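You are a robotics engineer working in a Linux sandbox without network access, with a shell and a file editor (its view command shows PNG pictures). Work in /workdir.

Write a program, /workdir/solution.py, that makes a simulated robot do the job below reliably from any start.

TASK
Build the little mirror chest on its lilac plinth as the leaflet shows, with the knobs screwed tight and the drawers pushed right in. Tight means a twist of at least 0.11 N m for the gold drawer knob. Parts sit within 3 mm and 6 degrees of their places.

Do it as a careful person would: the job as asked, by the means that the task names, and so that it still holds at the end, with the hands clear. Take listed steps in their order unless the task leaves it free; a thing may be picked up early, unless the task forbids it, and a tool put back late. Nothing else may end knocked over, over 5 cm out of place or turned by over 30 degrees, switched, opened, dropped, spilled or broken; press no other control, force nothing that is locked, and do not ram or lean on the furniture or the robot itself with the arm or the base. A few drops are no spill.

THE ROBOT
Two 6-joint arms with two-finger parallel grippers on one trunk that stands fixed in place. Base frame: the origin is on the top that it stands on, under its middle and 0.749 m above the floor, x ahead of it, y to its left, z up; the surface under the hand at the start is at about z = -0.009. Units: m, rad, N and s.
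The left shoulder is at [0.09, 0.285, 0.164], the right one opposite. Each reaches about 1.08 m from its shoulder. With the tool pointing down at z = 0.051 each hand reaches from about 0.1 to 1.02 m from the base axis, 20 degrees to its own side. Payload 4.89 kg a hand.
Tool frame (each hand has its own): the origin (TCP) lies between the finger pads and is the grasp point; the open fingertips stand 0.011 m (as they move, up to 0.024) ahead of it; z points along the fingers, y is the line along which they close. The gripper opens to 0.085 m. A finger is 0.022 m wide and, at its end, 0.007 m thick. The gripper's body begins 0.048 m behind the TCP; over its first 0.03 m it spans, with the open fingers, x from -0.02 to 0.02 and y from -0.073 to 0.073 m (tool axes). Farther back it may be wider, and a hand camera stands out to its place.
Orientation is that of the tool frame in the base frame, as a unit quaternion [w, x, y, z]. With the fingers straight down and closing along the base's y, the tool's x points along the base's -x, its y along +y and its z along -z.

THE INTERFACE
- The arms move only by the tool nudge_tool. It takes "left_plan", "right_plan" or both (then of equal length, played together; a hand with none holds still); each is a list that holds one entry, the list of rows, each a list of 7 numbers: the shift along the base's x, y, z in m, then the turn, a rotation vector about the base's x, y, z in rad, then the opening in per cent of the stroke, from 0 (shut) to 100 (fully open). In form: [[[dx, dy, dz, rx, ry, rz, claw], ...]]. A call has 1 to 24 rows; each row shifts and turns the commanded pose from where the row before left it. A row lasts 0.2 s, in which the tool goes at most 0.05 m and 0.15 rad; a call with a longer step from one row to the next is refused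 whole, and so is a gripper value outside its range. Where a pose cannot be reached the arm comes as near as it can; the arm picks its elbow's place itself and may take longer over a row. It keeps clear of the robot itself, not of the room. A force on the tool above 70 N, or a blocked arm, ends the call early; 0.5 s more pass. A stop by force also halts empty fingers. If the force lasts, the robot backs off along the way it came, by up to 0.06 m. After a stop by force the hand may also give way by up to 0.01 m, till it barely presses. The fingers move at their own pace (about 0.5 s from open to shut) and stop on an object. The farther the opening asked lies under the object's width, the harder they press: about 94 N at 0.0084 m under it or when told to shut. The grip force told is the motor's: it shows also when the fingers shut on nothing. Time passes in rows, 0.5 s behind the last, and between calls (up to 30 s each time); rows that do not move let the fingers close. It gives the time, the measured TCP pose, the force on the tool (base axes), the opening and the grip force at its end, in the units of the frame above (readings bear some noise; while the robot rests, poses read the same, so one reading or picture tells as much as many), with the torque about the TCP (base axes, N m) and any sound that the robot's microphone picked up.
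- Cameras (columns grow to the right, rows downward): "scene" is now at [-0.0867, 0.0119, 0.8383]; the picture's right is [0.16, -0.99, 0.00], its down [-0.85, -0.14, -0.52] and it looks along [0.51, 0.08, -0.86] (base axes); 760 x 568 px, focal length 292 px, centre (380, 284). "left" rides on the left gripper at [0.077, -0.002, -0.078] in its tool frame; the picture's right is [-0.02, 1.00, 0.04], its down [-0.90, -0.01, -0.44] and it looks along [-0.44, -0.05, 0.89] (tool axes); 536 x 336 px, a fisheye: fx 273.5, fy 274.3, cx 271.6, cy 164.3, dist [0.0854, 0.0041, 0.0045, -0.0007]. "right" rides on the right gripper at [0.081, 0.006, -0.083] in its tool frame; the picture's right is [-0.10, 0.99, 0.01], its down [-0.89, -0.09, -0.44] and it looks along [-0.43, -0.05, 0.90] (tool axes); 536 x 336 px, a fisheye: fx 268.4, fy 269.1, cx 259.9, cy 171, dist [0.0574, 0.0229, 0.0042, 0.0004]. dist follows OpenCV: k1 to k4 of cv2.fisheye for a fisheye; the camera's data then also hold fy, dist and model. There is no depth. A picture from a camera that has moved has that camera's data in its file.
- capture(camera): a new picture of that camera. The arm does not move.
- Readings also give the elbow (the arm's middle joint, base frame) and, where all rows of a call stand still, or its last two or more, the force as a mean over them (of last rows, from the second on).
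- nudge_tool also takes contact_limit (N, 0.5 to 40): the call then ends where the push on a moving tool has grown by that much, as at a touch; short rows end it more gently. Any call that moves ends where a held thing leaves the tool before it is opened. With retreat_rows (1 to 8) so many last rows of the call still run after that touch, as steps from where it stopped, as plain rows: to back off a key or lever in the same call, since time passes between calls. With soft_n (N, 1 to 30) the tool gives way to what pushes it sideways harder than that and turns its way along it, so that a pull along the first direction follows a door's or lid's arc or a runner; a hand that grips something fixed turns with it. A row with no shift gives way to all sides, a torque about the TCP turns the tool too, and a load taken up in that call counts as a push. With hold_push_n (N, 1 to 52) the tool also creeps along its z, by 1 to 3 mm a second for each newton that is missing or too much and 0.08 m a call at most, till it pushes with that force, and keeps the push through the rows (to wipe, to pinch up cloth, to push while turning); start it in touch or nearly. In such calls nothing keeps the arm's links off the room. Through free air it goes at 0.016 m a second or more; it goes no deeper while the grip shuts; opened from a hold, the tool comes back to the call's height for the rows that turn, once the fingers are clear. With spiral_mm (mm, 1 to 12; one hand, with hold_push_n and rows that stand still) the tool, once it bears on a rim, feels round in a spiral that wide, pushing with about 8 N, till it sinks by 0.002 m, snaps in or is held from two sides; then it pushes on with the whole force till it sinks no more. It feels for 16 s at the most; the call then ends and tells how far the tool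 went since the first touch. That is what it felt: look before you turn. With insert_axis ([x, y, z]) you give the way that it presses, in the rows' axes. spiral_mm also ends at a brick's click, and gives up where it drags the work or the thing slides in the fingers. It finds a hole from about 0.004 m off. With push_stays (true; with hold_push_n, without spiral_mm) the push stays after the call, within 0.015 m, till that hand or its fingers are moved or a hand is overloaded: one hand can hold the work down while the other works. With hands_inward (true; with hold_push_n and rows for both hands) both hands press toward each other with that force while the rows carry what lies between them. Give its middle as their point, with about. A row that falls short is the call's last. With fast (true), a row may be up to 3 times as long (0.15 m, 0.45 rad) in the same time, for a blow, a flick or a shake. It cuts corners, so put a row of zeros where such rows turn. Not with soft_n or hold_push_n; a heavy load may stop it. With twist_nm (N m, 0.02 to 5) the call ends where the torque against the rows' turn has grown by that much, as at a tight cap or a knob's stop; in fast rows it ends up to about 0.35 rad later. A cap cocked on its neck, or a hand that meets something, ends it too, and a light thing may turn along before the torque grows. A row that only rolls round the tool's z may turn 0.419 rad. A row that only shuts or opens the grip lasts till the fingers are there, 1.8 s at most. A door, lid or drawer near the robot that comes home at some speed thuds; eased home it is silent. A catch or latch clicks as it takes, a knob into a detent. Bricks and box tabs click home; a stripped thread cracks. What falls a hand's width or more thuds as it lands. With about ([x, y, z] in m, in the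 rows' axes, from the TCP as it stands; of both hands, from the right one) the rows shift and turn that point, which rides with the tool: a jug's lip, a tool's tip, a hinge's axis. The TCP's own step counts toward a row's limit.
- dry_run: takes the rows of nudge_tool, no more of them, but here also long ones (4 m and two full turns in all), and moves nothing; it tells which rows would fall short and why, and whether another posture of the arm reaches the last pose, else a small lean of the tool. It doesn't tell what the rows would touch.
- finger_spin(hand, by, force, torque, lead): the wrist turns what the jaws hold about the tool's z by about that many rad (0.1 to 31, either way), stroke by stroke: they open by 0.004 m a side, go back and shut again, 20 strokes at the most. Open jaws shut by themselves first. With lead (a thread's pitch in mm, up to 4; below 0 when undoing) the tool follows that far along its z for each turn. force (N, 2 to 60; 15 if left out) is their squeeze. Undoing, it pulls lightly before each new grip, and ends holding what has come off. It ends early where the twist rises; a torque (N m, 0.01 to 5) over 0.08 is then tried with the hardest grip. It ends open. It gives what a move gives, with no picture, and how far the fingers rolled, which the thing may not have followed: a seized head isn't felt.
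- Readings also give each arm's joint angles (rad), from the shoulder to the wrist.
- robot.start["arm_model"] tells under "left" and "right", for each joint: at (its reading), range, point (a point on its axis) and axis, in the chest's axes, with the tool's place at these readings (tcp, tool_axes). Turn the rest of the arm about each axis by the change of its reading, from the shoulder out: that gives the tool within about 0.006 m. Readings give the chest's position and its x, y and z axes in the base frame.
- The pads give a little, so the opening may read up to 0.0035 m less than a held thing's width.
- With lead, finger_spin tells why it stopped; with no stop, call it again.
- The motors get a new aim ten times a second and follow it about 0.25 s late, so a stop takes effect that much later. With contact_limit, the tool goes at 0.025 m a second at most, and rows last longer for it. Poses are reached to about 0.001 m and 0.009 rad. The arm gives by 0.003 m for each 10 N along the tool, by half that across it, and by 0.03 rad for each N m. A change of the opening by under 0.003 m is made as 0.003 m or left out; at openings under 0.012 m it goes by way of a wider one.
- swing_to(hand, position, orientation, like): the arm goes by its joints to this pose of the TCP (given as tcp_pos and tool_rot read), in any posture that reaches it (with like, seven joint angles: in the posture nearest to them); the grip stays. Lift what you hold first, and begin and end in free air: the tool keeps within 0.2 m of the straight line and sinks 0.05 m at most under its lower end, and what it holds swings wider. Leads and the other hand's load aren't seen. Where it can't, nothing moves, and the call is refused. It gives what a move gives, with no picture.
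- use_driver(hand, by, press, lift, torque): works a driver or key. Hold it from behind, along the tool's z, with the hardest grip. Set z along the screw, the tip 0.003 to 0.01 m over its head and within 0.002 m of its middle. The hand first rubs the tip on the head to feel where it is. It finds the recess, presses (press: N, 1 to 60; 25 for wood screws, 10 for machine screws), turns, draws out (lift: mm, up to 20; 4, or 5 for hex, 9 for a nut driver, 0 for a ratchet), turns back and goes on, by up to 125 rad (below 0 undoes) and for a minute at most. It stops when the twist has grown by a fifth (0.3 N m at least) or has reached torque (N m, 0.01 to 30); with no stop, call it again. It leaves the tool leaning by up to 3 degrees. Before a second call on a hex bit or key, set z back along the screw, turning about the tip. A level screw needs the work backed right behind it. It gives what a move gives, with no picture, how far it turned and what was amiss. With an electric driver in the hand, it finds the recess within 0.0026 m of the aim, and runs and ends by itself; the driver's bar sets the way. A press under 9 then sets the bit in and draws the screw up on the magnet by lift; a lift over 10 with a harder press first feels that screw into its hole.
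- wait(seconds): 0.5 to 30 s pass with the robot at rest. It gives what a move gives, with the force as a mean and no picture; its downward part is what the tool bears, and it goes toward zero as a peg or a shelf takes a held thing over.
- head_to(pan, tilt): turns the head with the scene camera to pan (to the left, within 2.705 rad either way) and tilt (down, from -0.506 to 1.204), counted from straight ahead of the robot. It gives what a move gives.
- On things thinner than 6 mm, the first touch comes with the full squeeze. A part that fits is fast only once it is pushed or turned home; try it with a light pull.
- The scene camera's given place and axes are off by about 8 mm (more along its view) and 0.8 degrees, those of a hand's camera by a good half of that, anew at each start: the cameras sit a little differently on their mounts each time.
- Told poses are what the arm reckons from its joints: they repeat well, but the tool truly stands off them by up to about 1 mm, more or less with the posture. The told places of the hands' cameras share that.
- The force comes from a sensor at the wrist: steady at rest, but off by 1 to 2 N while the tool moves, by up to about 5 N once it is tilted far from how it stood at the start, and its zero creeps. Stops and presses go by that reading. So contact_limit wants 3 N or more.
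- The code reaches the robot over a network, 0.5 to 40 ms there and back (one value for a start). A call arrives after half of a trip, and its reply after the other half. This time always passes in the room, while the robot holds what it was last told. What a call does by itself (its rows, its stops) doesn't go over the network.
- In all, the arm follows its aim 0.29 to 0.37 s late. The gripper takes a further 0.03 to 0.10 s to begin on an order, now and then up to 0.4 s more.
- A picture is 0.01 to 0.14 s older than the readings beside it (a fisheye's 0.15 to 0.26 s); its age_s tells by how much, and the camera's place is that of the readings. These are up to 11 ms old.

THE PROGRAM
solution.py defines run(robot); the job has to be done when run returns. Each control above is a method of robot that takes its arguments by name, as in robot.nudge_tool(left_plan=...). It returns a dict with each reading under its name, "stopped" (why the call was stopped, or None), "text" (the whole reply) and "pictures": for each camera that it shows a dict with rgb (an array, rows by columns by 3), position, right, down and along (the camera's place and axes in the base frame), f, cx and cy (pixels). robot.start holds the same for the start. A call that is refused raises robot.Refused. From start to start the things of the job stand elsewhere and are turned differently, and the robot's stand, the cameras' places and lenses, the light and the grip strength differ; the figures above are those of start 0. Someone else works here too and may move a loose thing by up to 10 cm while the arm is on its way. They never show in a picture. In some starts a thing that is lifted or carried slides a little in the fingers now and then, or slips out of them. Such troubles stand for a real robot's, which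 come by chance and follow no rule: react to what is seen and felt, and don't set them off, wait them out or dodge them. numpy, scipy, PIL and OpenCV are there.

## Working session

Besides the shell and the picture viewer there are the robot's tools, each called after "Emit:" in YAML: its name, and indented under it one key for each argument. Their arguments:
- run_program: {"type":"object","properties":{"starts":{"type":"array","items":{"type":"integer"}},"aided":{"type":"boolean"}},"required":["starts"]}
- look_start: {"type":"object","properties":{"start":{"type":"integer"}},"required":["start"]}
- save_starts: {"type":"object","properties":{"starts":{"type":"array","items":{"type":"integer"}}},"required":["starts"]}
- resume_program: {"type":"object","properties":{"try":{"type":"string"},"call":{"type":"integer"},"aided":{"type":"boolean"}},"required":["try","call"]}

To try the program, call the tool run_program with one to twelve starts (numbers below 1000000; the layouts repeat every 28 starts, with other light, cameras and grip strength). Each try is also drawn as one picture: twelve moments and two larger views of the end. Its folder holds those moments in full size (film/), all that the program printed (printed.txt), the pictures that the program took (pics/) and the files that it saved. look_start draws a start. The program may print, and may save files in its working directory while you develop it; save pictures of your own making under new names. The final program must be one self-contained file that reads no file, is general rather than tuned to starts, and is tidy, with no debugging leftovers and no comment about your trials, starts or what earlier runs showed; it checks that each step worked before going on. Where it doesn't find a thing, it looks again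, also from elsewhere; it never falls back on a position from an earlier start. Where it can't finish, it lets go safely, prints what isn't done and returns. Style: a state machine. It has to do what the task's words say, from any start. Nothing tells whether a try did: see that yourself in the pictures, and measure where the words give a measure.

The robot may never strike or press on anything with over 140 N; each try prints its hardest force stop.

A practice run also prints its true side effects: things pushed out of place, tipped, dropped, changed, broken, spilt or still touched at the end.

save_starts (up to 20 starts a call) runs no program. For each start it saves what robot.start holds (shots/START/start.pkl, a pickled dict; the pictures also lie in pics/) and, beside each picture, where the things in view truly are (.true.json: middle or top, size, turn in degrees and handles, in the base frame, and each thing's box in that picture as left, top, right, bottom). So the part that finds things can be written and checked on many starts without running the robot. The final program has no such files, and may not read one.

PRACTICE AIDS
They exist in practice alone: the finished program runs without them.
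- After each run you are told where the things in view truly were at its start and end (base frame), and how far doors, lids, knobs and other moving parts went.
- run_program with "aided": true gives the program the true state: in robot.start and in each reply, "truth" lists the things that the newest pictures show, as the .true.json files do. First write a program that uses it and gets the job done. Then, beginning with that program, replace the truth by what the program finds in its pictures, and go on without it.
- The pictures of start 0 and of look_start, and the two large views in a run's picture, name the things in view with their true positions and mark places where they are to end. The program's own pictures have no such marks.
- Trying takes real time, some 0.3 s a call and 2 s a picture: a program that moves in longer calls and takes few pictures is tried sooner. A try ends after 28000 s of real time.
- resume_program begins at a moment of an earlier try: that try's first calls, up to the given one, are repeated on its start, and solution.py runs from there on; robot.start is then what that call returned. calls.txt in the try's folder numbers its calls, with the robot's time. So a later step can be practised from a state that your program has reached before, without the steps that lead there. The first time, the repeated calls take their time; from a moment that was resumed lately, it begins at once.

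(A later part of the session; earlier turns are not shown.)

```bash
cd /workdir && cat src/f_views.py src/g_search.py
```

```text
# ------------------------------------------------------------------ pictures and edge fitting

Edges = namedtuple("Edges", "points pixels normals gains swells contrast")


class Camera:
    """The corrections to what the robot tells about one of its cameras."""

    DOUBT = np.array([5 * MM, 5 * MM, 8 * MM] + [0.7 * DEG] * 3 + [0.007, 0.005, 2, 2])

    def __init__(self):
        self.correct(np.zeros(10))

    def correct(self, values):
        self.mount, (self.zoom, self.bulge), self.slip = moved(values[:6]), values[6:8], values[8:]


class View:
    """One picture, with the hands (things) and arms (spheres) that stood in its way."""

    SAMPLES_PER_PIXEL, GAMMA = 2, 2.2

    def __init__(self, picture, camera, hands, spheres):
        self.picture, self.camera, self.hands, self.spheres = picture, camera, hands, spheres
        self.image = (np.asarray(picture["rgb"], np.float32) / 255) ** self.GAMMA
        self.told = facing(picture["position"], picture["down"], picture["along"])

    @property
    def pose(self):
        return self.told @ self.camera.mount

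    @property
    def eye(self):
        return self.pose[:3, 3]

    def project(self, points):
        data, camera, where = self.picture, self.camera, self.pose
        own = (points - where[:3, 3]) @ where[:3, :3]
        angle = np.minimum(np.arctan2(norm(own[..., :2]), own[..., 2]), 1.5)
        if data.get("dist") is None:
            radius = np.tan(angle)
        else:
            radius = angle * np.polyval([*data["dist"][::-1], 1], angle ** 2)
        radius = (radius + camera.bulge * angle ** 3) * (1 + camera.zoom)
        focal = [data["f"], data.get("fy", data["f"])]
        return unit(own[..., :2]) * radius[..., None] * focal + [data["cx"], data["cy"]] + camera.slip - 0.5

    def shows(self, points, things=()):
        """Whether each point lies in the picture with nothing in front of it."""
        pixels, eye = self.project(points), self.eye
        shown = ((pixels > 3) & (pixels < np.array(self.image.shape[1::-1]) - 4)).all(1)
        rays, centres = points[shown] - eye, self.spheres - eye
        depths = unit(rays) @ centres.T
        crossed = (dot(centres, centres) - depths ** 2 < np.tile(Linkage.RADII, 2) ** 2)
        shown[shown] = ~(crossed & (depths > 0) & (depths < norm(rays)[:, None])).any(1)
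        for thing in [*things, *self.hands]:
            if shown.any():
                shown[shown] = ~thing.hides(eye, points[shown])
        return shown

    @staticmethod
    def sample(image, pixels, smooth=cv2.INTER_LINEAR):
        if not len(pixels):
            return np.zeros(pixels.shape[:-1] + image.shape[2:])
        flat = pixels.reshape(len(pixels), -1, 2).astype(np.float32)
        values = cv2.remap(image, flat, None, smooth, borderMode=cv2.BORDER_REPLICATE)
        return values.reshape(pixels.shape[:-1] + image.shape[2:])

    def colours(self, points):
        return self.sample(self.image, self.project(points))

    def edges(self, thing, others, reach):
        """The visible edge points of a thing, and the contrast on a line of pixels across each.

        gains tell by how many pixels along that line a point moves for a shift in space, swells
        by how many it does if the thing looks thicker all round.
        """
        points, outside, ways, out = thing.shape.outline(thing.to_own(self.eye))
        shown = self.shows(thing.to_world(outside), [thing, *(other for other in others if other is not thing)])
        points, ways = thing.to_world(points[shown]), ways[shown] @ thing.pose[:3, :3].T
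        pixels = self.project(points)
        slopes = (self.project(points[:, None] + 1e-5 * np.eye(3)) - pixels[:, None]) / 1e-5
        along = unit(np.einsum("nij,ni->nj", slopes, ways))
        normals = along[:, ::-1] * [-1, 1]
        k = self.SAMPLES_PER_PIXEL
        offsets = np.arange(-reach * k - 1, reach * k + 2) / k
        grid = (pixels[:, None, None] + offsets[:, None, None] * normals[:, None, None]
                + np.arange(-2, 3)[:, None] * along[:, None, None])
        profile = self.sample(self.image, grid, cv2.INTER_CUBIC).mean(2)
        level = ndimage.maximum_filter1d(profile.mean(2), 6 * k + 1)[:, 1:-1].clip(0.003)
        contrast = norm(profile[:, 2:] - profile[:, :-2]) / (0.025 * np.sqrt(level) + 0.08 * level)
        gains = np.einsum("nij,nj->ni", slopes, normals)
        swells = np.sign(dot(gains, out[shown] @ thing.pose[:3, :3].T)) * norm(gains)
        return Edges(points, pixels, normals, gains, swells, contrast)


def nearest_peaks(contrast):
    """For each line of contrast: the offset in pixels of the likeliest edge, and a weight for it."""
    before, middle, after = contrast[:, :-2], contrast[:, 1:-1], contrast[:, 2:]
    peak = (middle >= before) & (middle > after)
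    half = (middle.shape[1] - 1) / 2
    offsets = np.arange(-half, half + 1) + peak * (after - before) / np.maximum(4 * middle - 2 * (after + before), 1e-9)
    merit = peak * middle / (middle + 1) * np.exp(-1.4 * (offsets / (half + 1)) ** 2)
    best = (np.arange(len(merit)), merit.argmax(1))
    strength = (middle * peak)[best]
    return offsets[best] / View.SAMPLES_PER_PIXEL, strength ** 2 / (strength ** 2 + 1)


def gather_edges(things, views, others, reach):
    others = list(dict.fromkeys([*things, *others]))
    return Edges(*map(np.concatenate, zip(*(view.edges(thing, others, reach) for view in views for thing in things))))


def on_edge(contrast):
    offsets, weights = nearest_peaks(contrast)
    return weights * (np.abs(offsets) < 0.8)


def edge_support(things, views, others):
    """For each visible edge point, how surely the views show an edge there."""
    return on_edge(gather_edges(things, views, others, 2).contrast)


def best_step(gains, contrast):
    """Search the steps that stay within the unit box for the one that puts most points on edges."""
    rng = np.random.default_rng(0)
    some = rng.permutation(len(gains))[:300]
    gains, merit = gains[some] * View.SAMPLES_PER_PIXEL, contrast[some] / (contrast[some] + 1.5)
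    steps = rng.uniform(-1, 1, (5000, 6)) * rng.uniform(0.3, 1.3, (5000, 1)).clip(0, 1)
    pixel = 1 / np.maximum(np.sqrt((gains ** 2).mean(0)), 8)
    for blur, kept in ((3, 60), (2, 20), (1, 6), (0.5, 1)):
        columns = np.rint(steps @ gains.T + merit.shape[1] // 2).astype(int).clip(0, merit.shape[1] - 1)
        scores = ndimage.gaussian_filter1d(merit, blur)[np.arange(len(merit)), columns].mean(1)
        best = steps[np.argsort(0.01 * dot(steps, steps) - scores)[:kept]]
        steps = np.vstack([best, np.repeat(best, 900 // kept, 0) + rng.normal(size=(900, 6)) * blur * pixel * 0.7])
    return best[0]


def fit(things, views, others, slack, frame=None):
    """Move the things as one till their edges lie on those in the views; gives their edge support.

    slack is how far they may shift and turn along the axes of the frame (level, at the first
    one's middle, if left out).
    """
    frame = pose(things[0].middle) if frame is None else frame
    starts, state = [thing.pose for thing in things], np.zeros(7)

    def measure(reach):
        shifted = frame @ moved(state[:6] * slack)
        for thing, start in zip(things, starts):
            thing.pose = shifted @ inverse(frame) @ start
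        edges = gather_edges(things, views, others, reach)
        levers = np.cross(edges.points - shifted[:3, 3], edges.gains)
        gains = np.c_[edges.gains @ frame[:3, :3], levers @ frame[:3, :3]] * slack
        return np.c_[gains, edges.swells * MM], edges.contrast

    gains, _ = measure(1)
    if len(gains) < 12:
        return np.zeros(0)
    reach = min(45, round(np.abs(gains[:, :6]).sum(1).max()) + 2)
    if reach > 4:
        gains, contrast = measure(reach)
        state[:6] = best_step(gains[:, :6], contrast)
    for reach in (3, 2, 2):
        gains, contrast = measure(reach)
        offsets, weights = nearest_peaks(contrast)
        step = np.zeros(7)
        for width in reach * np.array([1, 0.5, 0.35, 0.3]):
            weighted = gains.T * weights / (1 + ((offsets - gains @ step) / width) ** 2) ** 2
            step = np.linalg.solve(weighted @ gains + 6 * np.eye(7), weighted @ offsets - 6 * state)
        state[:6] += step[:6]
    return on_edge(measure(2)[1])


def share(support):
    return float(support.sum() / max(len(support), 12))


def locate(things, views, others, slacks, frame=None, moves=(pose(),)):
    """Fit the things after each of the moves, with ever more slack till a fit is good.

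    They are left where they explain most edges. Tells the share of their edges that was seen there.
    """
    start, results = things[0].pose, []
    for k, freedom in enumerate(slacks):
        for move in moves:
            move_all(things, move @ start @ inverse(things[0].pose))
            support = fit(things, views, others, freedom, frame)
            results.append(((support - 0.45 - 0.03 * k).sum(), share(support), things[0].pose))
        _, seen, best = max(results, key=lambda result: result[0])
        if seen > 0.72:
            break
    move_all(things, best @ inverse(things[0].pose))
    return seen


def spins(point, count):
    """Evenly spread turns about the upright through a point."""
    return [turned(EZ * 2 * np.pi * k / count, point) for k in range(count)]


def slack(shift, turn, rise=0.5, lean=0.15):
    """The slack (mm, degrees) of something that stands on a level surface."""
    return np.array([shift, shift, rise, 0, 0, 0]) * MM + np.array([0, 0, 0, lean, lean, turn]) * DEG


def calibrate(plinth, views):
    """Adjust the cameras and the plinth's pose and scale till all views agree about the plinth.

    Tells the error that is left in each view, in pixels.
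    """
    cameras = list(dict.fromkeys(view.camera for view in views))
    start, scale = plinth.pose, plinth.scale
    doubt = np.r_[slack(30, 10, 15, 0.05), 0.05, np.tile(np.r_[Camera.DOUBT, slack(0.5, 0.1, 0.5, 0.1)], len(cameras))]

    def adopt(state):
        """Apply the state; gives the plinth as each camera's arm reckons it."""
        values = state * doubt
        plinth.pose, plinth.scale = start @ moved(values[:6]), scale * (1 + values[6])
        seen = {}
        for camera, own in zip(cameras, values[7:].reshape(-1, 16)):
            camera.correct(own[:10])
            seen[camera] = Thing(PLINTH, plinth.pose @ moved(own[10:]), plinth.scale)
        return seen

    def sighting(view, freedom):
        alone = Thing(PLINTH, plinth.pose, plinth.scale)
        fit([alone], [view], (), freedom, facing(alone.middle, view.pose[:3, 1], alone.middle - view.eye))
        edges = view.edges(alone, (), 2)
        offsets, weights = nearest_peaks(edges.contrast)
        targets = edges.pixels + offsets[:, None] * edges.normals
        return alone.to_own(edges.points), targets, edges.normals, weights / (1 + (offsets / 0.6) ** 2)

    def misses(state):
        seen = adopt(state)
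        return [dot(view.project(seen[view.camera].to_world(points)) - targets, normals)
                for view, (points, targets, normals, _) in zip(views, sightings)]

    state = np.zeros(len(doubt))
    for freedom, widths in ((slack(16, 4, 20, 1), (20, 5, 2, 1)), (slack(2, 0.5, 3, 0.5), (1, 0.7, 0.7))):
        sightings = [sighting(view, freedom) for view in views]
        weights = np.concatenate([weights for *_, weights in sightings])
        for width in widths:
            now = np.concatenate(misses(state))
            gains = np.array([np.concatenate(misses(state + 1e-4 * e)) - now for e in np.eye(len(state))]) / 1e-4
            weighted = gains * weights / (1 + (now / width) ** 2) ** 2
            state -= np.linalg.solve(weighted @ gains.T + np.eye(len(state)), weighted @ now + state)
        errors = [np.median(np.abs(miss)) if len(miss) else 0.0 for miss in misses(state)]
    return np.array(errors)


class Eyes:
    """The scene camera and the two hand cameras."""

    def __init__(self, link, arms):
        self.link, self.arms = link, arms
        self.cameras = {name: Camera() for name in (*SIDES, "scene")}
        self.mounts = {arm: inverse(arm.tool) @ self.view(arm.side).told for arm in arms}

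    def view(self, name):
        hands = [Thing(Shape(finger_solids(arm.width), None), arm.tool) if arm.side == name
                 else hand_at(arm.tool, arm.width) for arm in self.arms]
        spheres = np.vstack([arm.spheres for arm in self.arms])
        return View(self.link.readings["pictures"][name], self.cameras[name], hands, spheres)

    def look(self, name):
        self.link.call("wait", seconds=0.5)
        self.link.call("capture", camera=name)
        return self.view(name)

    def aiming(self, arm, point, distance, roll, tilt=0, lean=0, right=0, down=0):
        """The tool pose in which the hand's camera sees the point so far right of and below its
        axis. The tool is rolled, and tilted toward lean, from the arm's bearing (all in degrees)."""
        x, y = (point - arm.linkage.base)[:2]
        roll, lean = np.arctan2(y, x) + arm.linkage.mirror[1] * np.array([roll, lean]) * DEG
        tool = facing((0, 0, 0), heading(roll + np.pi / 2), -np.cos(tilt * DEG) * EZ - np.sin(tilt * DEG) * heading(lean))
        ray = unit([np.tan(right * DEG), np.tan(down * DEG), 1])
        return pose(point - apply(tool @ self.mounts[arm], distance * ray)) @ tool


# ------------------------------------------------------------------ finding things

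def blueness(colours):
    """How much bluer than red colours are. The kit, but for its knobs, is bluer than the desk."""
    return np.log((colours[..., 2] + 0.004) / (colours[..., 0] + 0.004))


def is_lilac(colours):
    red, green, blue = np.moveaxis(np.log(colours + 0.004), -1, 0)
    return (red + blue - 2 * green > 0.45) & (blue - green > 0.25)


def level_grid(low, high, height, cell):
    x, y = np.meshgrid(np.arange(low[0], high[0], cell), np.arange(low[1], high[1], cell), indexing="ij")
    return np.stack([x, y, np.full(x.shape, height)], -1)


def find_room(view, height):
    """The room's corner and the leaflet on its stand, from where the desk's wood ends."""
    cell = 4 * MM
    grid = level_grid((-0.1, -0.7), (1.0, 0.95), height, cell)
    tone = ndimage.gaussian_filter(blueness(view.colours(grid)), 1)
    wood = np.median(tone[norm(grid[..., :2] - [0.25, 0]) < 0.3])
    slope = np.stack([*np.gradient(tone), 0 * tone], -1)
    rim = (norm(slope) > 0.04) & (ndimage.minimum_filter(tone, 7) < wood + 0.4)
    rim[rim] = view.shows(grid[rim])
    beyond = np.roll(ndimage.minimum_filter1d(tone, 25, 0), -15, 0)
    slope[..., 0] *= (beyond > np.roll(tone, 2, 0) + 0.1) | (slope[..., 0] < slope[..., 1])
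    points, slope = grid[rim], slope[rim] / (norm(slope[rim])[:, None] + 0.05)

    def border(angle, near, far, share):
        """The strength and the distance of the outermost strong border across that direction."""
        way = heading(angle)
        votes, steps = np.histogram(points @ way, np.arange(near, far, cell), weights=(slope @ way).clip(0) ** 4)
        votes = ndimage.gaussian_filter1d(votes, 1)
        k = np.flatnonzero((votes >= share * votes.max()) & (votes == ndimage.maximum_filter1d(votes, 15)))[-1]
        return votes[k], steps[k] + cell / 2

    angles = np.arange(-16, 16, 0.4) * DEG
    walls = np.array([[border(angle + turn, 0.45, 1.0, 0.35) for turn in (0, np.pi / 2)] for angle in angles])
    k = walls[..., 0].sum(1).argmax()
    feet = np.array([border(angle, walls[k, 0, 1] - 0.32, walls[k, 0, 1] - 0.12, 1) for angle in angles])
    j = feet[:, 0].argmax()
    if min(*walls[k, :, 0], feet[j, 0]) < 8:
        raise Trouble("the desk's edges were not seen")
    corner = Thing(CORNER, turned(angles[k] * EZ) @ pose((*walls[k, :, 1], height)))
    return corner, find_leaflet(view, turned(angles[j] * EZ) @ pose((feet[j, 1], 0, height)))


def find_leaflet(view, foot):
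    """The leaflet that leans back from the y axis of the given frame."""
    face = foot @ turned(EY * LEAFLET_LEAN)
    grid = level_grid((0.01, -0.5), (0.11, 0.5), 0, 4 * MM)[..., ::-1]
    colours = view.colours(apply(face, grid))
    tone = np.where(is_lilac(colours), np.percentile(blueness(colours), 20), blueness(colours))
    steps = ndimage.gaussian_filter1d(np.percentile(tone, 70, 0), 1.5, order=1)
    ys = grid[0, :, 1] / MM
    scores = np.outer(steps.clip(0), -steps) * (np.abs(ys - ys[:, None] - 430) < 70)
    right, left = ys[list(np.unravel_index(scores.argmax(), scores.shape))]
    return Thing(Shape([box("wall", (-14, 200), (right - 12, left + 12), (-20, 0.8 * (left - right)))], None), face)


def outline_map(views, grid, order):
    """How the colour changes across a level grid, as complex numbers of up to unit length.

    With order 1 they point to the bluer side. With order 2 any change counts, and their angle is
    doubled, so that its sign does not matter.
    """
    coarse = grid[2::5, 2::5]
    field, total = np.zeros(grid.shape[:2], complex), 0.3
    for view in views:
        rays = coarse - view.eye
        weight = view.shows(coarse.reshape(-1, 3)).reshape(rays.shape[:2]) * unit(rays)[..., 2] ** 2 / norm(rays)
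        weight = cv2.resize(ndimage.minimum_filter(weight, 3), grid.shape[1::-1])
        total = total + weight
        for part in ndimage.find_objects((weight > 0).astype(int)):
            colours = view.colours(grid[part])
            layers = blueness(colours)[..., None] if order == 1 else np.log(colours + 0.004)
            along_x, along_y = np.gradient(layers, axis=(0, 1))
            slope = ((along_x + 1j * along_y) ** order).mean(2)
            field[part] += weight[part] * slope / (np.abs(slope) + 0.08 ** order)
    return field / total


def likely_spots(views, half, is_round, height, region):
    """The poses at which the outline of a level face with these half sizes stands out, best first."""
    cell, order = np.clip(half.min() / 8, 1.8 * MM, 3.5 * MM), 2 if is_round else 1
    reach = cell * (round(norm(half) / cell) + 3)
    grid = level_grid(region[0] - reach, region[1] + reach, height, cell)
    field = outline_map(views, grid, order).astype(np.complex64)
    patch = level_grid([-reach] * 2, [reach + cell / 2] * 2, 0, cell)
    yaws = np.arange(0, np.pi, np.pi if is_round else 3 * cell / norm(half))
    scores = []
    for yaw in yaws:
        own = np.abs(apply(turned(-yaw * EZ), patch)[..., :2])
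        depth = (half[0] - norm(own) if is_round else (half - own).min(2)) / cell
        along_x, along_y = np.gradient(depth)
        rim = (along_x + 1j * along_y) ** order * np.exp(-0.5 * order * depth ** 2)
        rim /= np.abs(rim).sum()
        scores.append(cv2.filter2D(field.real, -1, rim.real) + cv2.filter2D(field.imag, -1, rim.imag))
    best, yaw = np.max(scores, 0), yaws[np.argmax(scores, 0)]
    peaks = np.argwhere((best == ndimage.maximum_filter(best, round(half.min() / cell) + 5)) & (best > 0.15))
    return [pose(grid[i, j]) @ turned(yaw[i, j] * EZ) for i, j in peaks[np.argsort(-best[tuple(peaks.T)])]]


def seen_share(thing, view, others):
    points = thing.to_world(thing.shape.edge_points[::7])
    return view.shows(points, [other for other in others if other is not thing]).mean()


def best_views(thing, views, others, count=3):
    merits = [seen_share(thing, view, others) / norm(view.eye - thing.middle) for view in views]
    return [views[k] for k in np.argsort(merits)[::-1][:count] if merits[k] >= 0.4 * max(merits)]


def colour_share(thing, views, others):
    """The share of the thing's visible surface that has a colour it may have."""
    points, names, agreed = thing.to_world(thing.shape.face_points), thing.shape.face_colours, [0]
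    for view in views:
        colours = view.colours(points)
        fitting = np.select([np.isin(names, ("lilac", "pink")), names == "gold", names == "white"],
                            [is_lilac(colours), blueness(colours) < -0.5, ~is_lilac(colours) & (blueness(colours) > -0.8)],
                            ~is_lilac(colours) | (names == "mirror"))
        agreed += list(fitting[view.shows(points, dict.fromkeys([thing, *others]))])
    return np.mean(agreed)


def likeness(thing, views, others):
    """How well the thing's edges and colours agree with the views, from 0 to 1."""
    return share(edge_support([thing], views, others)) * colour_share(thing, views, others)


def overlaps(thing, others, depth):
    """Whether the thing reaches that deep into one of the others, or stands under it."""
    points = thing.to_world(thing.shape.face_points[::5])
    points = np.vstack([points * [1, 1, 0] + EZ * (points[:, 2].min() + 7 * MM), points])
    return any(other.gap(points, 0.1).min() < -depth for other in others if other is not thing)


def sightings(models, views, desk, region, tries, turns=2, freedom=slack(5, 5, 1)):
    """Copies of a group of things, fitted where the outline of the first one's main block shows.

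    The models stand square to the axes, as they would on a desk at height zero.
    """
    first = models[0].shape.solids[0]
    corners = models[0].to_world(np.array([first.low, first.high]))
    lid = np.r_[corners.mean(0)[:2], corners[:, 2].max()]
    spots = likely_spots(views, np.ptp(corners, axis=0)[:2] / 2, first.round, desk.height + lid[2], region)
    for spot in spots[:12 * tries]:
        things = [model.placed(spot @ pose(-lid) @ model.pose) for model in models]
        if tries and not overlaps(things[0], desk.things + desk.fixtures, 3 * MM):
            locate(things, best_views(things[0], views, desk.things), desk.things, [freedom], moves=spins(spot[:3, 3], turns))
            tries -= 1
            yield things
```

```bash
cd /workdir && cat src/h_plans.py src/i_lookout.py
```

```text
# ------------------------------------------------------------------ planning

Plan = namedtuple("Plan", "cost arm part grip pick hold goal place", defaults=[None] * 3)
Strokes = namedtuple("Strokes", "swing first last pressing")
HOVER, PICK_GAP, RELEASE_GAP = 0.1, 16 * MM, 8 * MM
KNOB_OUT, KNOB_STANDOFF = 4 * MM, 24 * MM


def cheapest(plans):
    return min((plan for plan in plans if plan.cost < np.inf), key=lambda plan: plan.cost, default=None)


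def backed(tools, distances):
    """Each tool pose drawn back along its fingers by each of the distances."""
    return np.reshape(tools, (-1, 1, 4, 4)) @ pose(-np.multiply.outer(distances, EZ))


def awkwardness(desk, arm, ways, width):
    """How tight and how strained each way (a few tool poses) is; infinite if it is blocked."""
    costs = np.full(len(ways), np.inf)
    usable = ways[:, 0, 2, 2] < -0.3
    if usable.any():
        usable[usable] = desk.clearance(arm, ways[usable, 0], width) > MM
    if usable.any():
        tools = ways[usable].reshape(-1, 4, 4)
        gaps = desk.clearance(arm, tools, width).reshape(usable.sum(), -1)
        margins = arm.linkage.solve(tools)[1].reshape(gaps.shape).min(1)
        cost = (8 * MM / gaps.clip(MM, 15 * MM)).mean(1) + 0.3 / margins.clip(0.05, 0.8)
        costs[usable] = np.where(gaps.min(1) > MM, cost, np.inf)
    return costs


def picks(desk, part):
    """The ways to take a part from where it is."""
    for arm, grip in itertools.product(desk.arms, part.kind.grips):
        tools = part.pose @ part.twins @ part.tool_for(grip)
        costs = awkwardness(desk, arm, backed(tools, (0, 0.012, 0.03, 0.06, HOVER)), grip.width * part.scale + PICK_GAP)
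        if costs.min() < np.inf:
            yield Plan(costs.min() + grip.cost + norm(part.middle - arm.linkage.base), arm, part, grip, tools[costs.argmin()])


def put_down(desk, plan, goal):
    """The plan, completed by letting the part go at the goal."""
    part = plan.part
    tools = part.twins @ part.tool_for(plan.grip)
    coming = goal @ pose(np.multiply.outer((0.012, 0.04, 0.08), EZ)) @ tools[:, None]
    ways = np.concatenate([backed(goal @ tools, (0, 0.03, 0.07)), coming], 1)
    costs = awkwardness(desk.without(part), plan.arm, ways, plan.grip.width * part.scale + RELEASE_GAP)
    return plan._replace(cost=plan.cost + costs.min(), hold=inverse(tools[costs.argmin()]), goal=goal)


def put_in(desk, chest, plan, place):
    """The plan, completed by fitting the part into its place."""
    goal, kind = chest.goal(place), place.kind
    plan = put_down(desk, plan, goal @ pose(EZ * kind.short))._replace(goal=goal, place=place)
    if plan.cost < np.inf and kind.name == "drawer":
        others = desk.without(plan.part, *chest.things).things
        if any(overlaps(plan.part.placed(goal @ pose(EZ * out)), others, -8 * MM) for out in (0.03, 0.1)):
            return plan._replace(cost=np.inf)
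    if plan.cost < np.inf and kind.name == "knob":
        swing = strokes(desk.without(plan.part), chest, plan.arm, goal, plan.hold).swing
        return plan._replace(cost=plan.cost + 4 * (80 * DEG / swing - 1) if swing > 25 * DEG else np.inf)
    return plan


def swung(goal, hold, angles, out):
    """The tool's poses as it turns a knob clockwise by the angles, that far out from its goal."""
    return goal @ pose(EZ * out) @ turned(-np.multiply.outer(angles, EZ)) @ inverse(hold)


def strokes(desk, chest, arm, goal, hold):
    """The widest swing with which the arm can turn a knob while the other hand presses on the top."""
    angles = np.arange(-70, 71, 10) * DEG
    near, far = swung(goal, hold, angles, KNOB_OUT), swung(goal, hold, angles, KNOB_STANDOFF)
    free = np.abs(near[:, 2, 1]) < np.sin(45 * DEG)
    for tools, room in ((near, 2 * MM), (far, 7 * MM)):
        free[free] = desk.clearance(arm, tools[free], 29 * MM) > room
    best = Strokes(0.0, 0.0, 0.0, None)
    for pressing in pressings(desk, desk.other(arm), chest.named("top")[0].part) if free.any() else ():
        clear = free.copy()
        for tools in (near, far):
            clear[clear] = desk.among([]).clearance(arm, tools[clear], 29 * MM, beside=hand_at(pressing, 0)) > 5 * MM
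        for run in ndimage.find_objects(ndimage.label(clear)[0]):
            if np.ptp(angles[run]) > best.swing + DEG:
                best = Strokes(np.ptp(angles[run]), *angles[run][[0, -1]], pressing)
        if (clear == free).all():
            break
    return best


def pressings(desk, arm, top):
    """The poses in which the arm's shut fingers can bear on the chest's top."""
    spots = [(x, y, z) for x in (0, -35, 35) for y, z in ((-11, 8), (19, 26))]
    tools = np.array([top.at(*spot) @ facing(EZ * fingertip(0), closing, -EZ)
                      for spot in spots for closing in (EX, -EX, EY, -EY)])
    return tools[awkwardness(desk, arm, backed(tools, (0.012, 0.06)), 0) < 3]


def drawer_pushes(desk, chest, place):
    """The ways to push a drawer home with the fingertips on its face."""
    drawer = chest.model(place)
    for arm, grip in itertools.product(desk.arms, DRAWER_PUSHES):
        tool = drawer.tool_for(grip)
        way = drawer.pose @ pose(np.multiply.outer((0.004, 0.02, 0.05), EZ)) @ tool
        cost = awkwardness(desk.without(place.part), arm, way[None], grip.width)[0]
        yield Plan(cost + grip.cost + sum(apart(arm.aim, way[0])), arm, drawer, grip, way[0], inverse(tool))


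def patch(half_length, front, back):
    """Points just above the desk that cover a rectangle (mm) around the plinth."""
    xs, ys = np.linspace(-half_length, half_length, half_length // 11), np.linspace(front, back, (back - front) // 22)
    return tips(xs, ys) + EZ * 8 * MM


class Site:
    """Where the chest is to be built: the hands need room and reach at its front."""

    FOOT, AROUND, APRON = patch(105, -47, 47), patch(150, -90, 90), patch(115, -190, -90)
    LEAST_COST = 5.5

    def __init__(self, desk, chest):
        self.desk, self.chest = desk, chest
        start = chest.plinth.pose
        spots = np.vstack([level_grid((0.2, -0.04), (0.39, 0.2), start[2, 3], 0.03).reshape(-1, 3), start[:3, 3]])
        turns = turned(np.multiply.outer(np.arange(-175, 180, 14) * DEG, EZ)) @ pose(axes=start[:3, :3])
        sites = np.array([start, *(pose(spot) @ turn for spot in spots for turn in turns)])
        efforts = self.efforts(sites)
        self.pose, best = start, np.inf
        for k in np.argsort(efforts):
            if efforts[k] + self.LEAST_COST >= best:
                break
            cost = efforts[k] + self.work_cost(sites[k])
            if cost < best and (k == 0 or self.drag(sites[k])):
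                self.pose, best = sites[k], cost
        note("site", rel(start, self.pose), best, [part.kind.name for part in self.in_the_way()])  #!

    @property
    def movable(self):
        """The parts that lie on the desk itself."""
        racks = [thing for thing in self.desk.things if thing.shape in RACKS]
        return [part for part in self.desk.without(*self.chest.things, *racks).things if not overlaps(part, racks, 0)]

    def swept(self, site):
        return apply(between(self.chest.plinth.pose, site, 10), self.FOOT * self.chest.scale).reshape(-1, 3)

    def efforts(self, sites):
        """What it takes to bring the plinth to each site and to clear the room there."""
        start, movable = self.chest.plinth.pose, self.movable
        distances, angles = apart(start, sites)
        efforts = 1.5 * (np.arange(len(sites)) > 0) + distances / 0.1 + angles / (90 * DEG)
        swept, around, apron = np.array([self.swept(site) for site in sites]), apply(sites, self.AROUND), apply(sites, self.APRON)
        for thing in self.desk.without(*self.chest.things).things + self.desk.fixtures:
            hit = (thing.gap(swept, 0.02).min(1) < 0.015) | (thing.gap(around, 0.02).min(1) < 0.005)
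            if thing in movable:
                efforts += 1.2 * (hit | (thing.gap(apron, 0.02).min(1) < 0.005))
            else:
                efforts[1:][hit[1:]] = np.inf
        return efforts

    def preview(self, site, keep=()):
        """The desk and the chest with its walls and top on at a site; of the movable parts, only those to keep."""
        chest = Chest(self.chest.plinth.placed(site))
        for place in chest.places[:6]:
            place.part = chest.model(place)
        return self.desk.among(self.desk.without(*self.chest.things, *self.movable).things + chest.things + list(keep)), chest

    @staticmethod
    def puts(desk, chest, place):
        for arm, grip in itertools.product(desk.arms, place.kind.grips):
            yield put_in(desk, chest, Plan(0.0, arm, chest.model(place), grip, None), place)

    def work_cost(self, site):
        """How awkward the outer knobs and drawers are to fit at a site."""
        desk, chest = self.preview(site)
        cost = 0.0
        for place in chest.named("knob")[::2] + chest.named("drawer")[::2]:
            if cost < np.inf:
                cost += min(plan.cost for plan in self.puts(desk, chest, place))
        return cost

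    def drag(self, site):
        """A plan to slide the plinth to the site by its long wall, or None."""
        start, wall = self.chest.plinth.pose, self.chest.model(self.chest.places[0])
        desk = self.desk.without(*self.movable, *self.chest.things)
        plans = []
        for arm, grip in itertools.product(desk.arms, wall.kind.grips[:6]):
            tool = wall.pose @ wall.tool_for(grip)
            way = np.array([start, *between(start, site, 18)]) @ inverse(start) @ tool
            cost = awkwardness(desk, arm, np.vstack([way, *backed(way[[0, -1]], [HOVER])])[None], grip.width + PICK_GAP)[0]
            plans.append(Plan(cost + grip.cost, arm, self.chest.places[0].part, grip, tool, inverse(tool) @ start, site))
        return cheapest(plans)

    @property
    def reached(self):
        distance, angle = apart(self.chest.plinth.pose, self.pose)
        return distance < 0.01 and angle < 5 * DEG

    def in_the_way(self):
        """The parts that the plinth would run into, or that could not be taken from beside the chest."""
        movable = self.movable
        desk = self.preview(self.pose)[0]
        return [part for part in movable
                if not self.reached and part.gap(self.swept(self.pose), 0.02).min() < 0.015
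                or part.gap(apply(self.pose, self.AROUND), 0.06).min() < 0.05
                and not any(plan.cost < 4 for plan in picks(desk, part))]

    def in_front(self):
        return [part for part in self.movable if part.gap(apply(self.pose, np.vstack([self.APRON, self.AROUND])), 0.06).min() < 0.03]

    def free_spots(self, part):
        """Poses in which the part could stand on the desk, clear of the work and the other things."""
        room = norm((part.shape.high - part.shape.low)[:2]) / 2 + 0.035
        spots = level_grid((0.12, -0.36), (0.6, 0.45), self.desk.height + 8 * MM, 0.04).reshape(-1, 3)
        claimed = np.vstack([self.swept(self.pose), apply(self.pose, np.vstack([self.AROUND, self.APRON]))])
        free = norm(spots[:, None] - claimed).min(1) > room
        for thing in self.desk.without(part).things + self.desk.fixtures:
            free &= thing.gap(spots, 1.0) > room
        for spot in sorted(spots[free], key=lambda spot: norm(spot - part.middle)):
            for spin in spins((0, 0, 0), 1 if part.kind.name == "knob" else 10):
                yield pose(spot - EZ * 8 * MM) @ spin

    def set_aside(self, part):
        """A plan that puts the part on a free spot from which it can go on to its place, or None."""
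        desk, chest = self.preview(self.pose)
        place = next(place for place, real in zip(chest.places, self.chest.places) if real.kind is part.kind and not real.part)
        onward = {(plan.arm, id(plan.grip)) for plan in self.puts(desk.without(place.part), chest, place) if plan.cost < 6}
        desk = self.preview(self.pose, self.movable)[0].without(part)
        takes = list(picks(self.desk, part))
        for spot in self.free_spots(part) if takes and onward else ():
            if any((plan.arm, id(plan.grip)) in onward and plan.cost < 3.5 for plan in picks(desk, part.placed(spot))):
                plan = cheapest(put_down(self.desk, take, spot) for take in takes)
                if plan:
                    return plan
        return None


# ------------------------------------------------------------------ looking

class Lookout:
    """Moves the cameras about and keeps the model of the desk and the chest up to date."""

    REGION = np.array([[-0.06, -0.52], [0.74, 0.62]])
    STATIONS = np.array([(0.25, -0.37, 0), (0.46, -0.39, 0), (0.42, -0.16, 0), (0.29, -0.02, 0), (0.13, -0.13, 0)])
    # distance, roll, tilt, lean, right, down
    CALIBRATION = ((0.24, -145, 0, 0, 0, 5), (0.24, -85, 30, 180, -20, 10), (0.24, -15, 35, -90, 0, 0),
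                   (0.22, -15, 40, 180, 0, 15), (0.24, 30, 35, 90, 10, 15), (0.21, 65, 0, 0, -15, 15),
                   (0.24, 120, 0, 0, 0, 0))

    def __init__(self, link, desk):
        self.link, self.desk, self.eyes = link, desk, Eyes(link, desk.arms)
        self.chest, self.gaps = None, []
        self.chance = np.random.default_rng(0)

    @property
    def loose(self):
        """The parts that are neither in the chest nor in a hand."""
        taken = self.chest.things + [arm.load for arm in self.desk.arms]
        return [thing for thing in self.desk.things if isinstance(thing, Part) and thing not in taken]

    def missing(self, kind):
        return len(self.chest.named(kind.name)) - sum(thing.shape is kind.shape for thing in self.desk.things)

    def forget(self, thing):
        """Drop a thing that is not where it was, and note where to look for it."""
        note("forget", getattr(getattr(thing, "kind", 0), "name", "rack"), mm(thing.middle, 0))  #!
        self.desk.things.remove(thing)
        self.gaps.append(thing.middle * [1, 1, 0])
        for place in self.chest.places:
            if place.part is thing:
                place.part = None

    # ---- taking pictures

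    def look_from(self, arm, tools, height=0.115):
        """A view from the first of the poses that the arm can get to, high above unknown things; or None."""
        load = arm.load and arm.load.placed(arm.hold)
        tools = np.array([self.desk.lifted(tool, height, arm.width, load) for tool in tools])
        for tool in tools[self.desk.clearance(arm, tools, arm.width, load) > 0.015][:3]:
            if self.desk.reach(arm, tool):
                return self.eyes.look(arm.side)
        return None

    def look_at(self, point, offset, arm=None):
        """A view of the point from about that offset, by the given arm if it can, else by the other."""
        arm = arm or min(self.desk.arms, key=lambda arm: norm(point - arm.linkage.base) + bool(arm.load))
        rolls = heading(np.arange(8) * np.pi / 4)
        for slant, arm in itertools.product((1, 0.5, 0), (arm, self.desk.other(arm))):
            eye = point + norm(offset) * unit(np.multiply(offset, [slant, slant, 1]))
            tools = facing(eye, rolls, point - eye) @ inverse(self.eyes.mounts[arm])
            strain = norm(arm.linkage.solve(tools)[0] - arm.joints) + 3 * tools[:, 2, 2]
            view = self.look_from(arm, tools[np.argsort(strain)])
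            if view:
                return view
        return None

    def look_down(self, point, height, arm=None):
        """A view of a point on the desk, from above or, near the desk's borders, from farther in."""
        point = np.r_[point[:2], self.desk.height]
        inward = np.r_[(0.28, 0) - point[:2], 0]
        for pull in (0.15, 0.5):
            view = self.look_at(point + pull * inward / 2, EZ * height + pull * inward / 2, arm)
            if view:
                return [view]
        return []

    def look_round(self, point, sides):
        """Views of a point of the chest from above its front, from each of the sides (-1 to 1)."""
        offsets = [self.chest.plinth.pose[:3, :3] @ unit([0.7 * side, -0.8, 0.9]) * 0.22 for side in sides]
        arm = min(self.desk.arms, key=lambda arm: norm(arm.aim[:3, 3] - point))
        return [view for view in (self.look_at(point, offset, arm) for offset in offsets) if view]

    # ---- the first look round

    def find_plinth(self):
        """Find the room and the plinth, and calibrate the hands' cameras on the plinth."""
        desk = self.desk
        self.link.call("head_to", pan=self.chance.uniform(-0.08, 0.08), tilt=1.05)
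        scene = self.eyes.look("scene")
        desk.fixtures[3:] = find_room(scene, desk.height)
        lids = likely_spots([scene], PLINTH.high[:2], False, desk.height + 0.01, self.REGION)[:2]
        hints = sorted((lid[:3, 3] for lid in lids), key=lambda hint: norm(hint - (0.27, 0.05, 0)))
        for hint in [*hints, *self.STATIONS[::-1], *self.STATIONS * [1, -1, 1]]:
            views, region = self.look_down(hint, 0.3), hint[:2] + np.array([[-0.13], [0.13]])
            found = [things[0] for scale in (0.92, 0.97, 1.02) if views
                     for things in sightings([Thing(PLINTH, pose(), scale)], views, desk, region, 1, 2, slack(5, 4, 10, 1))]
            plinth = max(found, key=lambda plinth: likeness(plinth, views, ()), default=None)
            note("plinth?", mm(hint, 0), [round(likeness(thing, views, ()), 2) for thing in found])  #!
            if plinth and likeness(plinth, views, ()) > 0.58:
                plinth.pose = levelled(plinth.pose, desk.height)
                self.calibrate_on(plinth)
                self.chest, desk.things, desk.height = Chest(plinth), [plinth], plinth.pose[2, 3]
                return
        raise Trouble("the plinth was not found")

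    def calibrate_on(self, plinth):
        views = []
        for arm in sorted(self.desk.arms, key=lambda arm: norm(arm.aim[:3, 3] - plinth.middle)):
            own = [self.look_from(arm, [self.eyes.aiming(arm, plinth.middle, distance, roll, tilt * part, *rest)
                                        for part in (1, 0.7, 0.4, 0)]) for distance, roll, tilt, *rest in self.CALIBRATION]
            views += filter(None, own)
        errors = calibrate(plinth, views)
        note("cal", r1(errors, 2), round(plinth.scale, 4), mm(plinth.pose[:3, 3]))  #!
        if len(views) < 6 or (errors > 0.5).sum() > 1:
            raise Trouble("the views of the plinth do not agree")

    # ---- searching

    def search(self):
        """Look where things went missing, then all over the desk, till the kit is complete."""
        shift = self.chance.uniform(-0.04, 0.04, 3) * (len(self.desk.things) > 1)
        rounds = [[(gap + aside, 0.3, None) for gap in self.gaps[:3] for aside in (0.06 * EY, -0.06 * EY)],
                  [(station * arm.linkage.mirror + shift, 0.34, arm) for arm in self.desk.arms for station in self.STATIONS]]
        views, self.gaps = [], []
        for stations in filter(None, rounds):
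            for station in stations:
                views += self.look_down(*station)
            self.find_chest(views)
            self.notice_gaps(views)
            self.find_racks(views)
            for kind in KINDS.values():
                self.find_parts(kind, views)
            self.gaps = []
            if not any(self.missing(kind) for kind in KINDS.values()):
                return

    def find_chest(self, views):
        """Find the chest anew if it is not where it was."""
        chest, top = self.chest, self.chest.named("top")[0].part
        things = sorted(chest.things, key=lambda thing: thing is not top)
        near = best_views(things[0], views, self.desk.things)
        if seen_share(things[0], near[0], ()) < 0.7 or self.track_chest(near) > 0.5:
            return
        models = [thing.placed(inverse(chest.plinth.pose) @ thing.pose) for thing in things]
        for found in sightings(models, views, self.desk.among([]), self.REGION, 3):
            if share(edge_support(found, best_views(found[0], views, ()), ())) > 0.58:
                move_all(things, found[0].pose @ inverse(things[0].pose))
                note("chest found anew", mm(chest.plinth.middle, 0))  #!
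                return

    def notice_gaps(self, views):
        """Forget the loose things that the views should show well, but don't."""
        for thing in self.loose + [thing for thing in self.desk.things if thing.shape in RACKS]:
            near = [view for view in views
                    if norm(view.eye - thing.middle) < 0.4 and seen_share(thing, view, self.desk.things) > 0.8]
            if near and all(likeness(thing, [view], self.desk.things) < 0.35 for view in near):
                others, trial = self.desk.without(thing).things, thing.placed(thing.pose)
                near = best_views(trial, near, others, 1)
                fit([trial], near, others, slack(3, 3, 1))
                note(" doubt", likeness(trial, near, others))  #!
                if likeness(trial, near, others) < 0.3:
                    self.forget(thing)

    def find_racks(self, views):
        desk = self.desk
        for shape in RACKS:
            rack, *parts = full_rack(shape, self.chest.scale)
            known = [thing for thing in desk.things if thing.shape is shape]
            if not known:
                found = [(share(edge_support(things, best_views(things[0], views, desk.things), desk.things)), things[0])
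                         for things in sightings([rack, *parts], views, desk, self.REGION, 3)]
                note("racks", [(round(score, 2), mm(thing.middle[:2], 0)) for score, thing in found])  #!
                known = [thing for score, thing in sorted(found, key=lambda pair: -pair[0])[:1] if score > 0.4]
                desk.things += known
            expected = [part.placed(rack.pose @ part.pose) for rack in known for part in parts]
            expected = [part for part in expected if self.missing(part.kind) and not overlaps(part, self.loose, -2 * MM)]
            for part in expected:
                others = desk.things + expected
                near = best_views(part, views, others)
                locate([part], near, others, [slack(2, 16 if part.kind.name == "post" else 1)], moves=spins(part.middle, part.kind.turns))
                note(" in rack", part.kind.name, likeness(part, near, others))  #!
                if self.missing(part.kind) and likeness(part, near, others) > 0.45:
                    desk.things.append(part)

    def find_parts(self, kind, views):
        desk = self.desk
        if not self.missing(kind):
            return
        found = [things[0] for things in sightings([Part(kind, pose(), self.chest.scale)], views, desk, self.REGION,
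                                                   3 * self.missing(kind) + 1, kind.turns)]
        scores = [likeness(part, best_views(part, views, desk.things), desk.things) for part in found]
        note("found", kind.name, [(round(score, 2), mm(part.middle[:2], 0)) for score, part in zip(scores, found) if score > 0.25])  #!
        for score, part in sorted(zip(scores, found), key=lambda pair: -pair[0]):
            if score < 0.3 or not self.missing(kind) or overlaps(part, desk.things, 3 * MM):
                continue
            if score < 0.55:
                close = self.look_down(part.middle, 0.2) or best_views(part, views, desk.things, 1)
                locate([part], close, desk.things, [slack(4, 4, 1)], moves=spins(part.middle, kind.turns))
                score = likeness(part, close, desk.things)
                note(" close", score)  #!
            if score > 0.45:
                desk.things.append(part)

    # ---- keeping track

    def track_chest(self, views, but=None):
        """Fit the chest as a whole; tells the share of its edges that was seen."""
        plinth, things = self.chest.plinth, self.chest.things
        move_all(things, levelled(plinth.pose, self.desk.height) @ inverse(plinth.pose))
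        start, fitted = plinth.pose, [thing for thing in things if thing is not but]
        seen = locate(fitted, views, self.desk.things, [slack(1.5, 0.7), slack(7, 3.5), slack(20, 9)])
        if seen < 0.45:
            move_all(fitted, start @ inverse(plinth.pose))
        move_all(set(things) - set(fitted), plinth.pose @ inverse(start))
        note("  chest", seen, rel(start, plinth.pose))  #!
        return seen

    def see_chest(self, views, but=None):
        if self.track_chest(views, but) < 0.45:
            self.gaps.append(self.chest.plinth.middle)
            raise Trouble("the chest is not where it was")

    def see_part(self, part, views, *slacks):
        """Fit a part by itself; one that is not there is forgotten."""
        start = part.pose
        locate([part], views, self.desk.things, slacks)
        support = edge_support([part], views, self.desk.things)
        note("  part", part.kind.name, share(support), len(support), likeness(part, views, self.desk.things), rel(start, part.pose))  #!
        if len(support) < 20:
            part.pose = start
        elif likeness(part, views, self.desk.things) < 0.35:
            self.forget(part)
            raise Trouble(f"the {part.kind.name} is not where it was")

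    def see_load(self, arm, view):
        """Find how the part sits in the fingers."""
        slacks = [np.r_[np.array([shift, 0.6, shift]) * MM, np.array([0.7, turn, 0.7]) * DEG]
                  for shift, turn in ((1.5, 1.5), (6, 6), (12, 18))]
        start = arm.hold  #!
        seen = locate([arm.load], [view], (), slacks, arm.tool @ pose(EZ * 0.01))
        note("  load", seen, rel(pose(), inverse(arm.tool) @ arm.load.pose @ inverse(start)))  #!
        if seen < 0.35:
            raise Trouble(f"the {arm.load.kind.name} has shifted too far in the fingers")
        arm.hold = inverse(arm.tool) @ arm.load.pose
```

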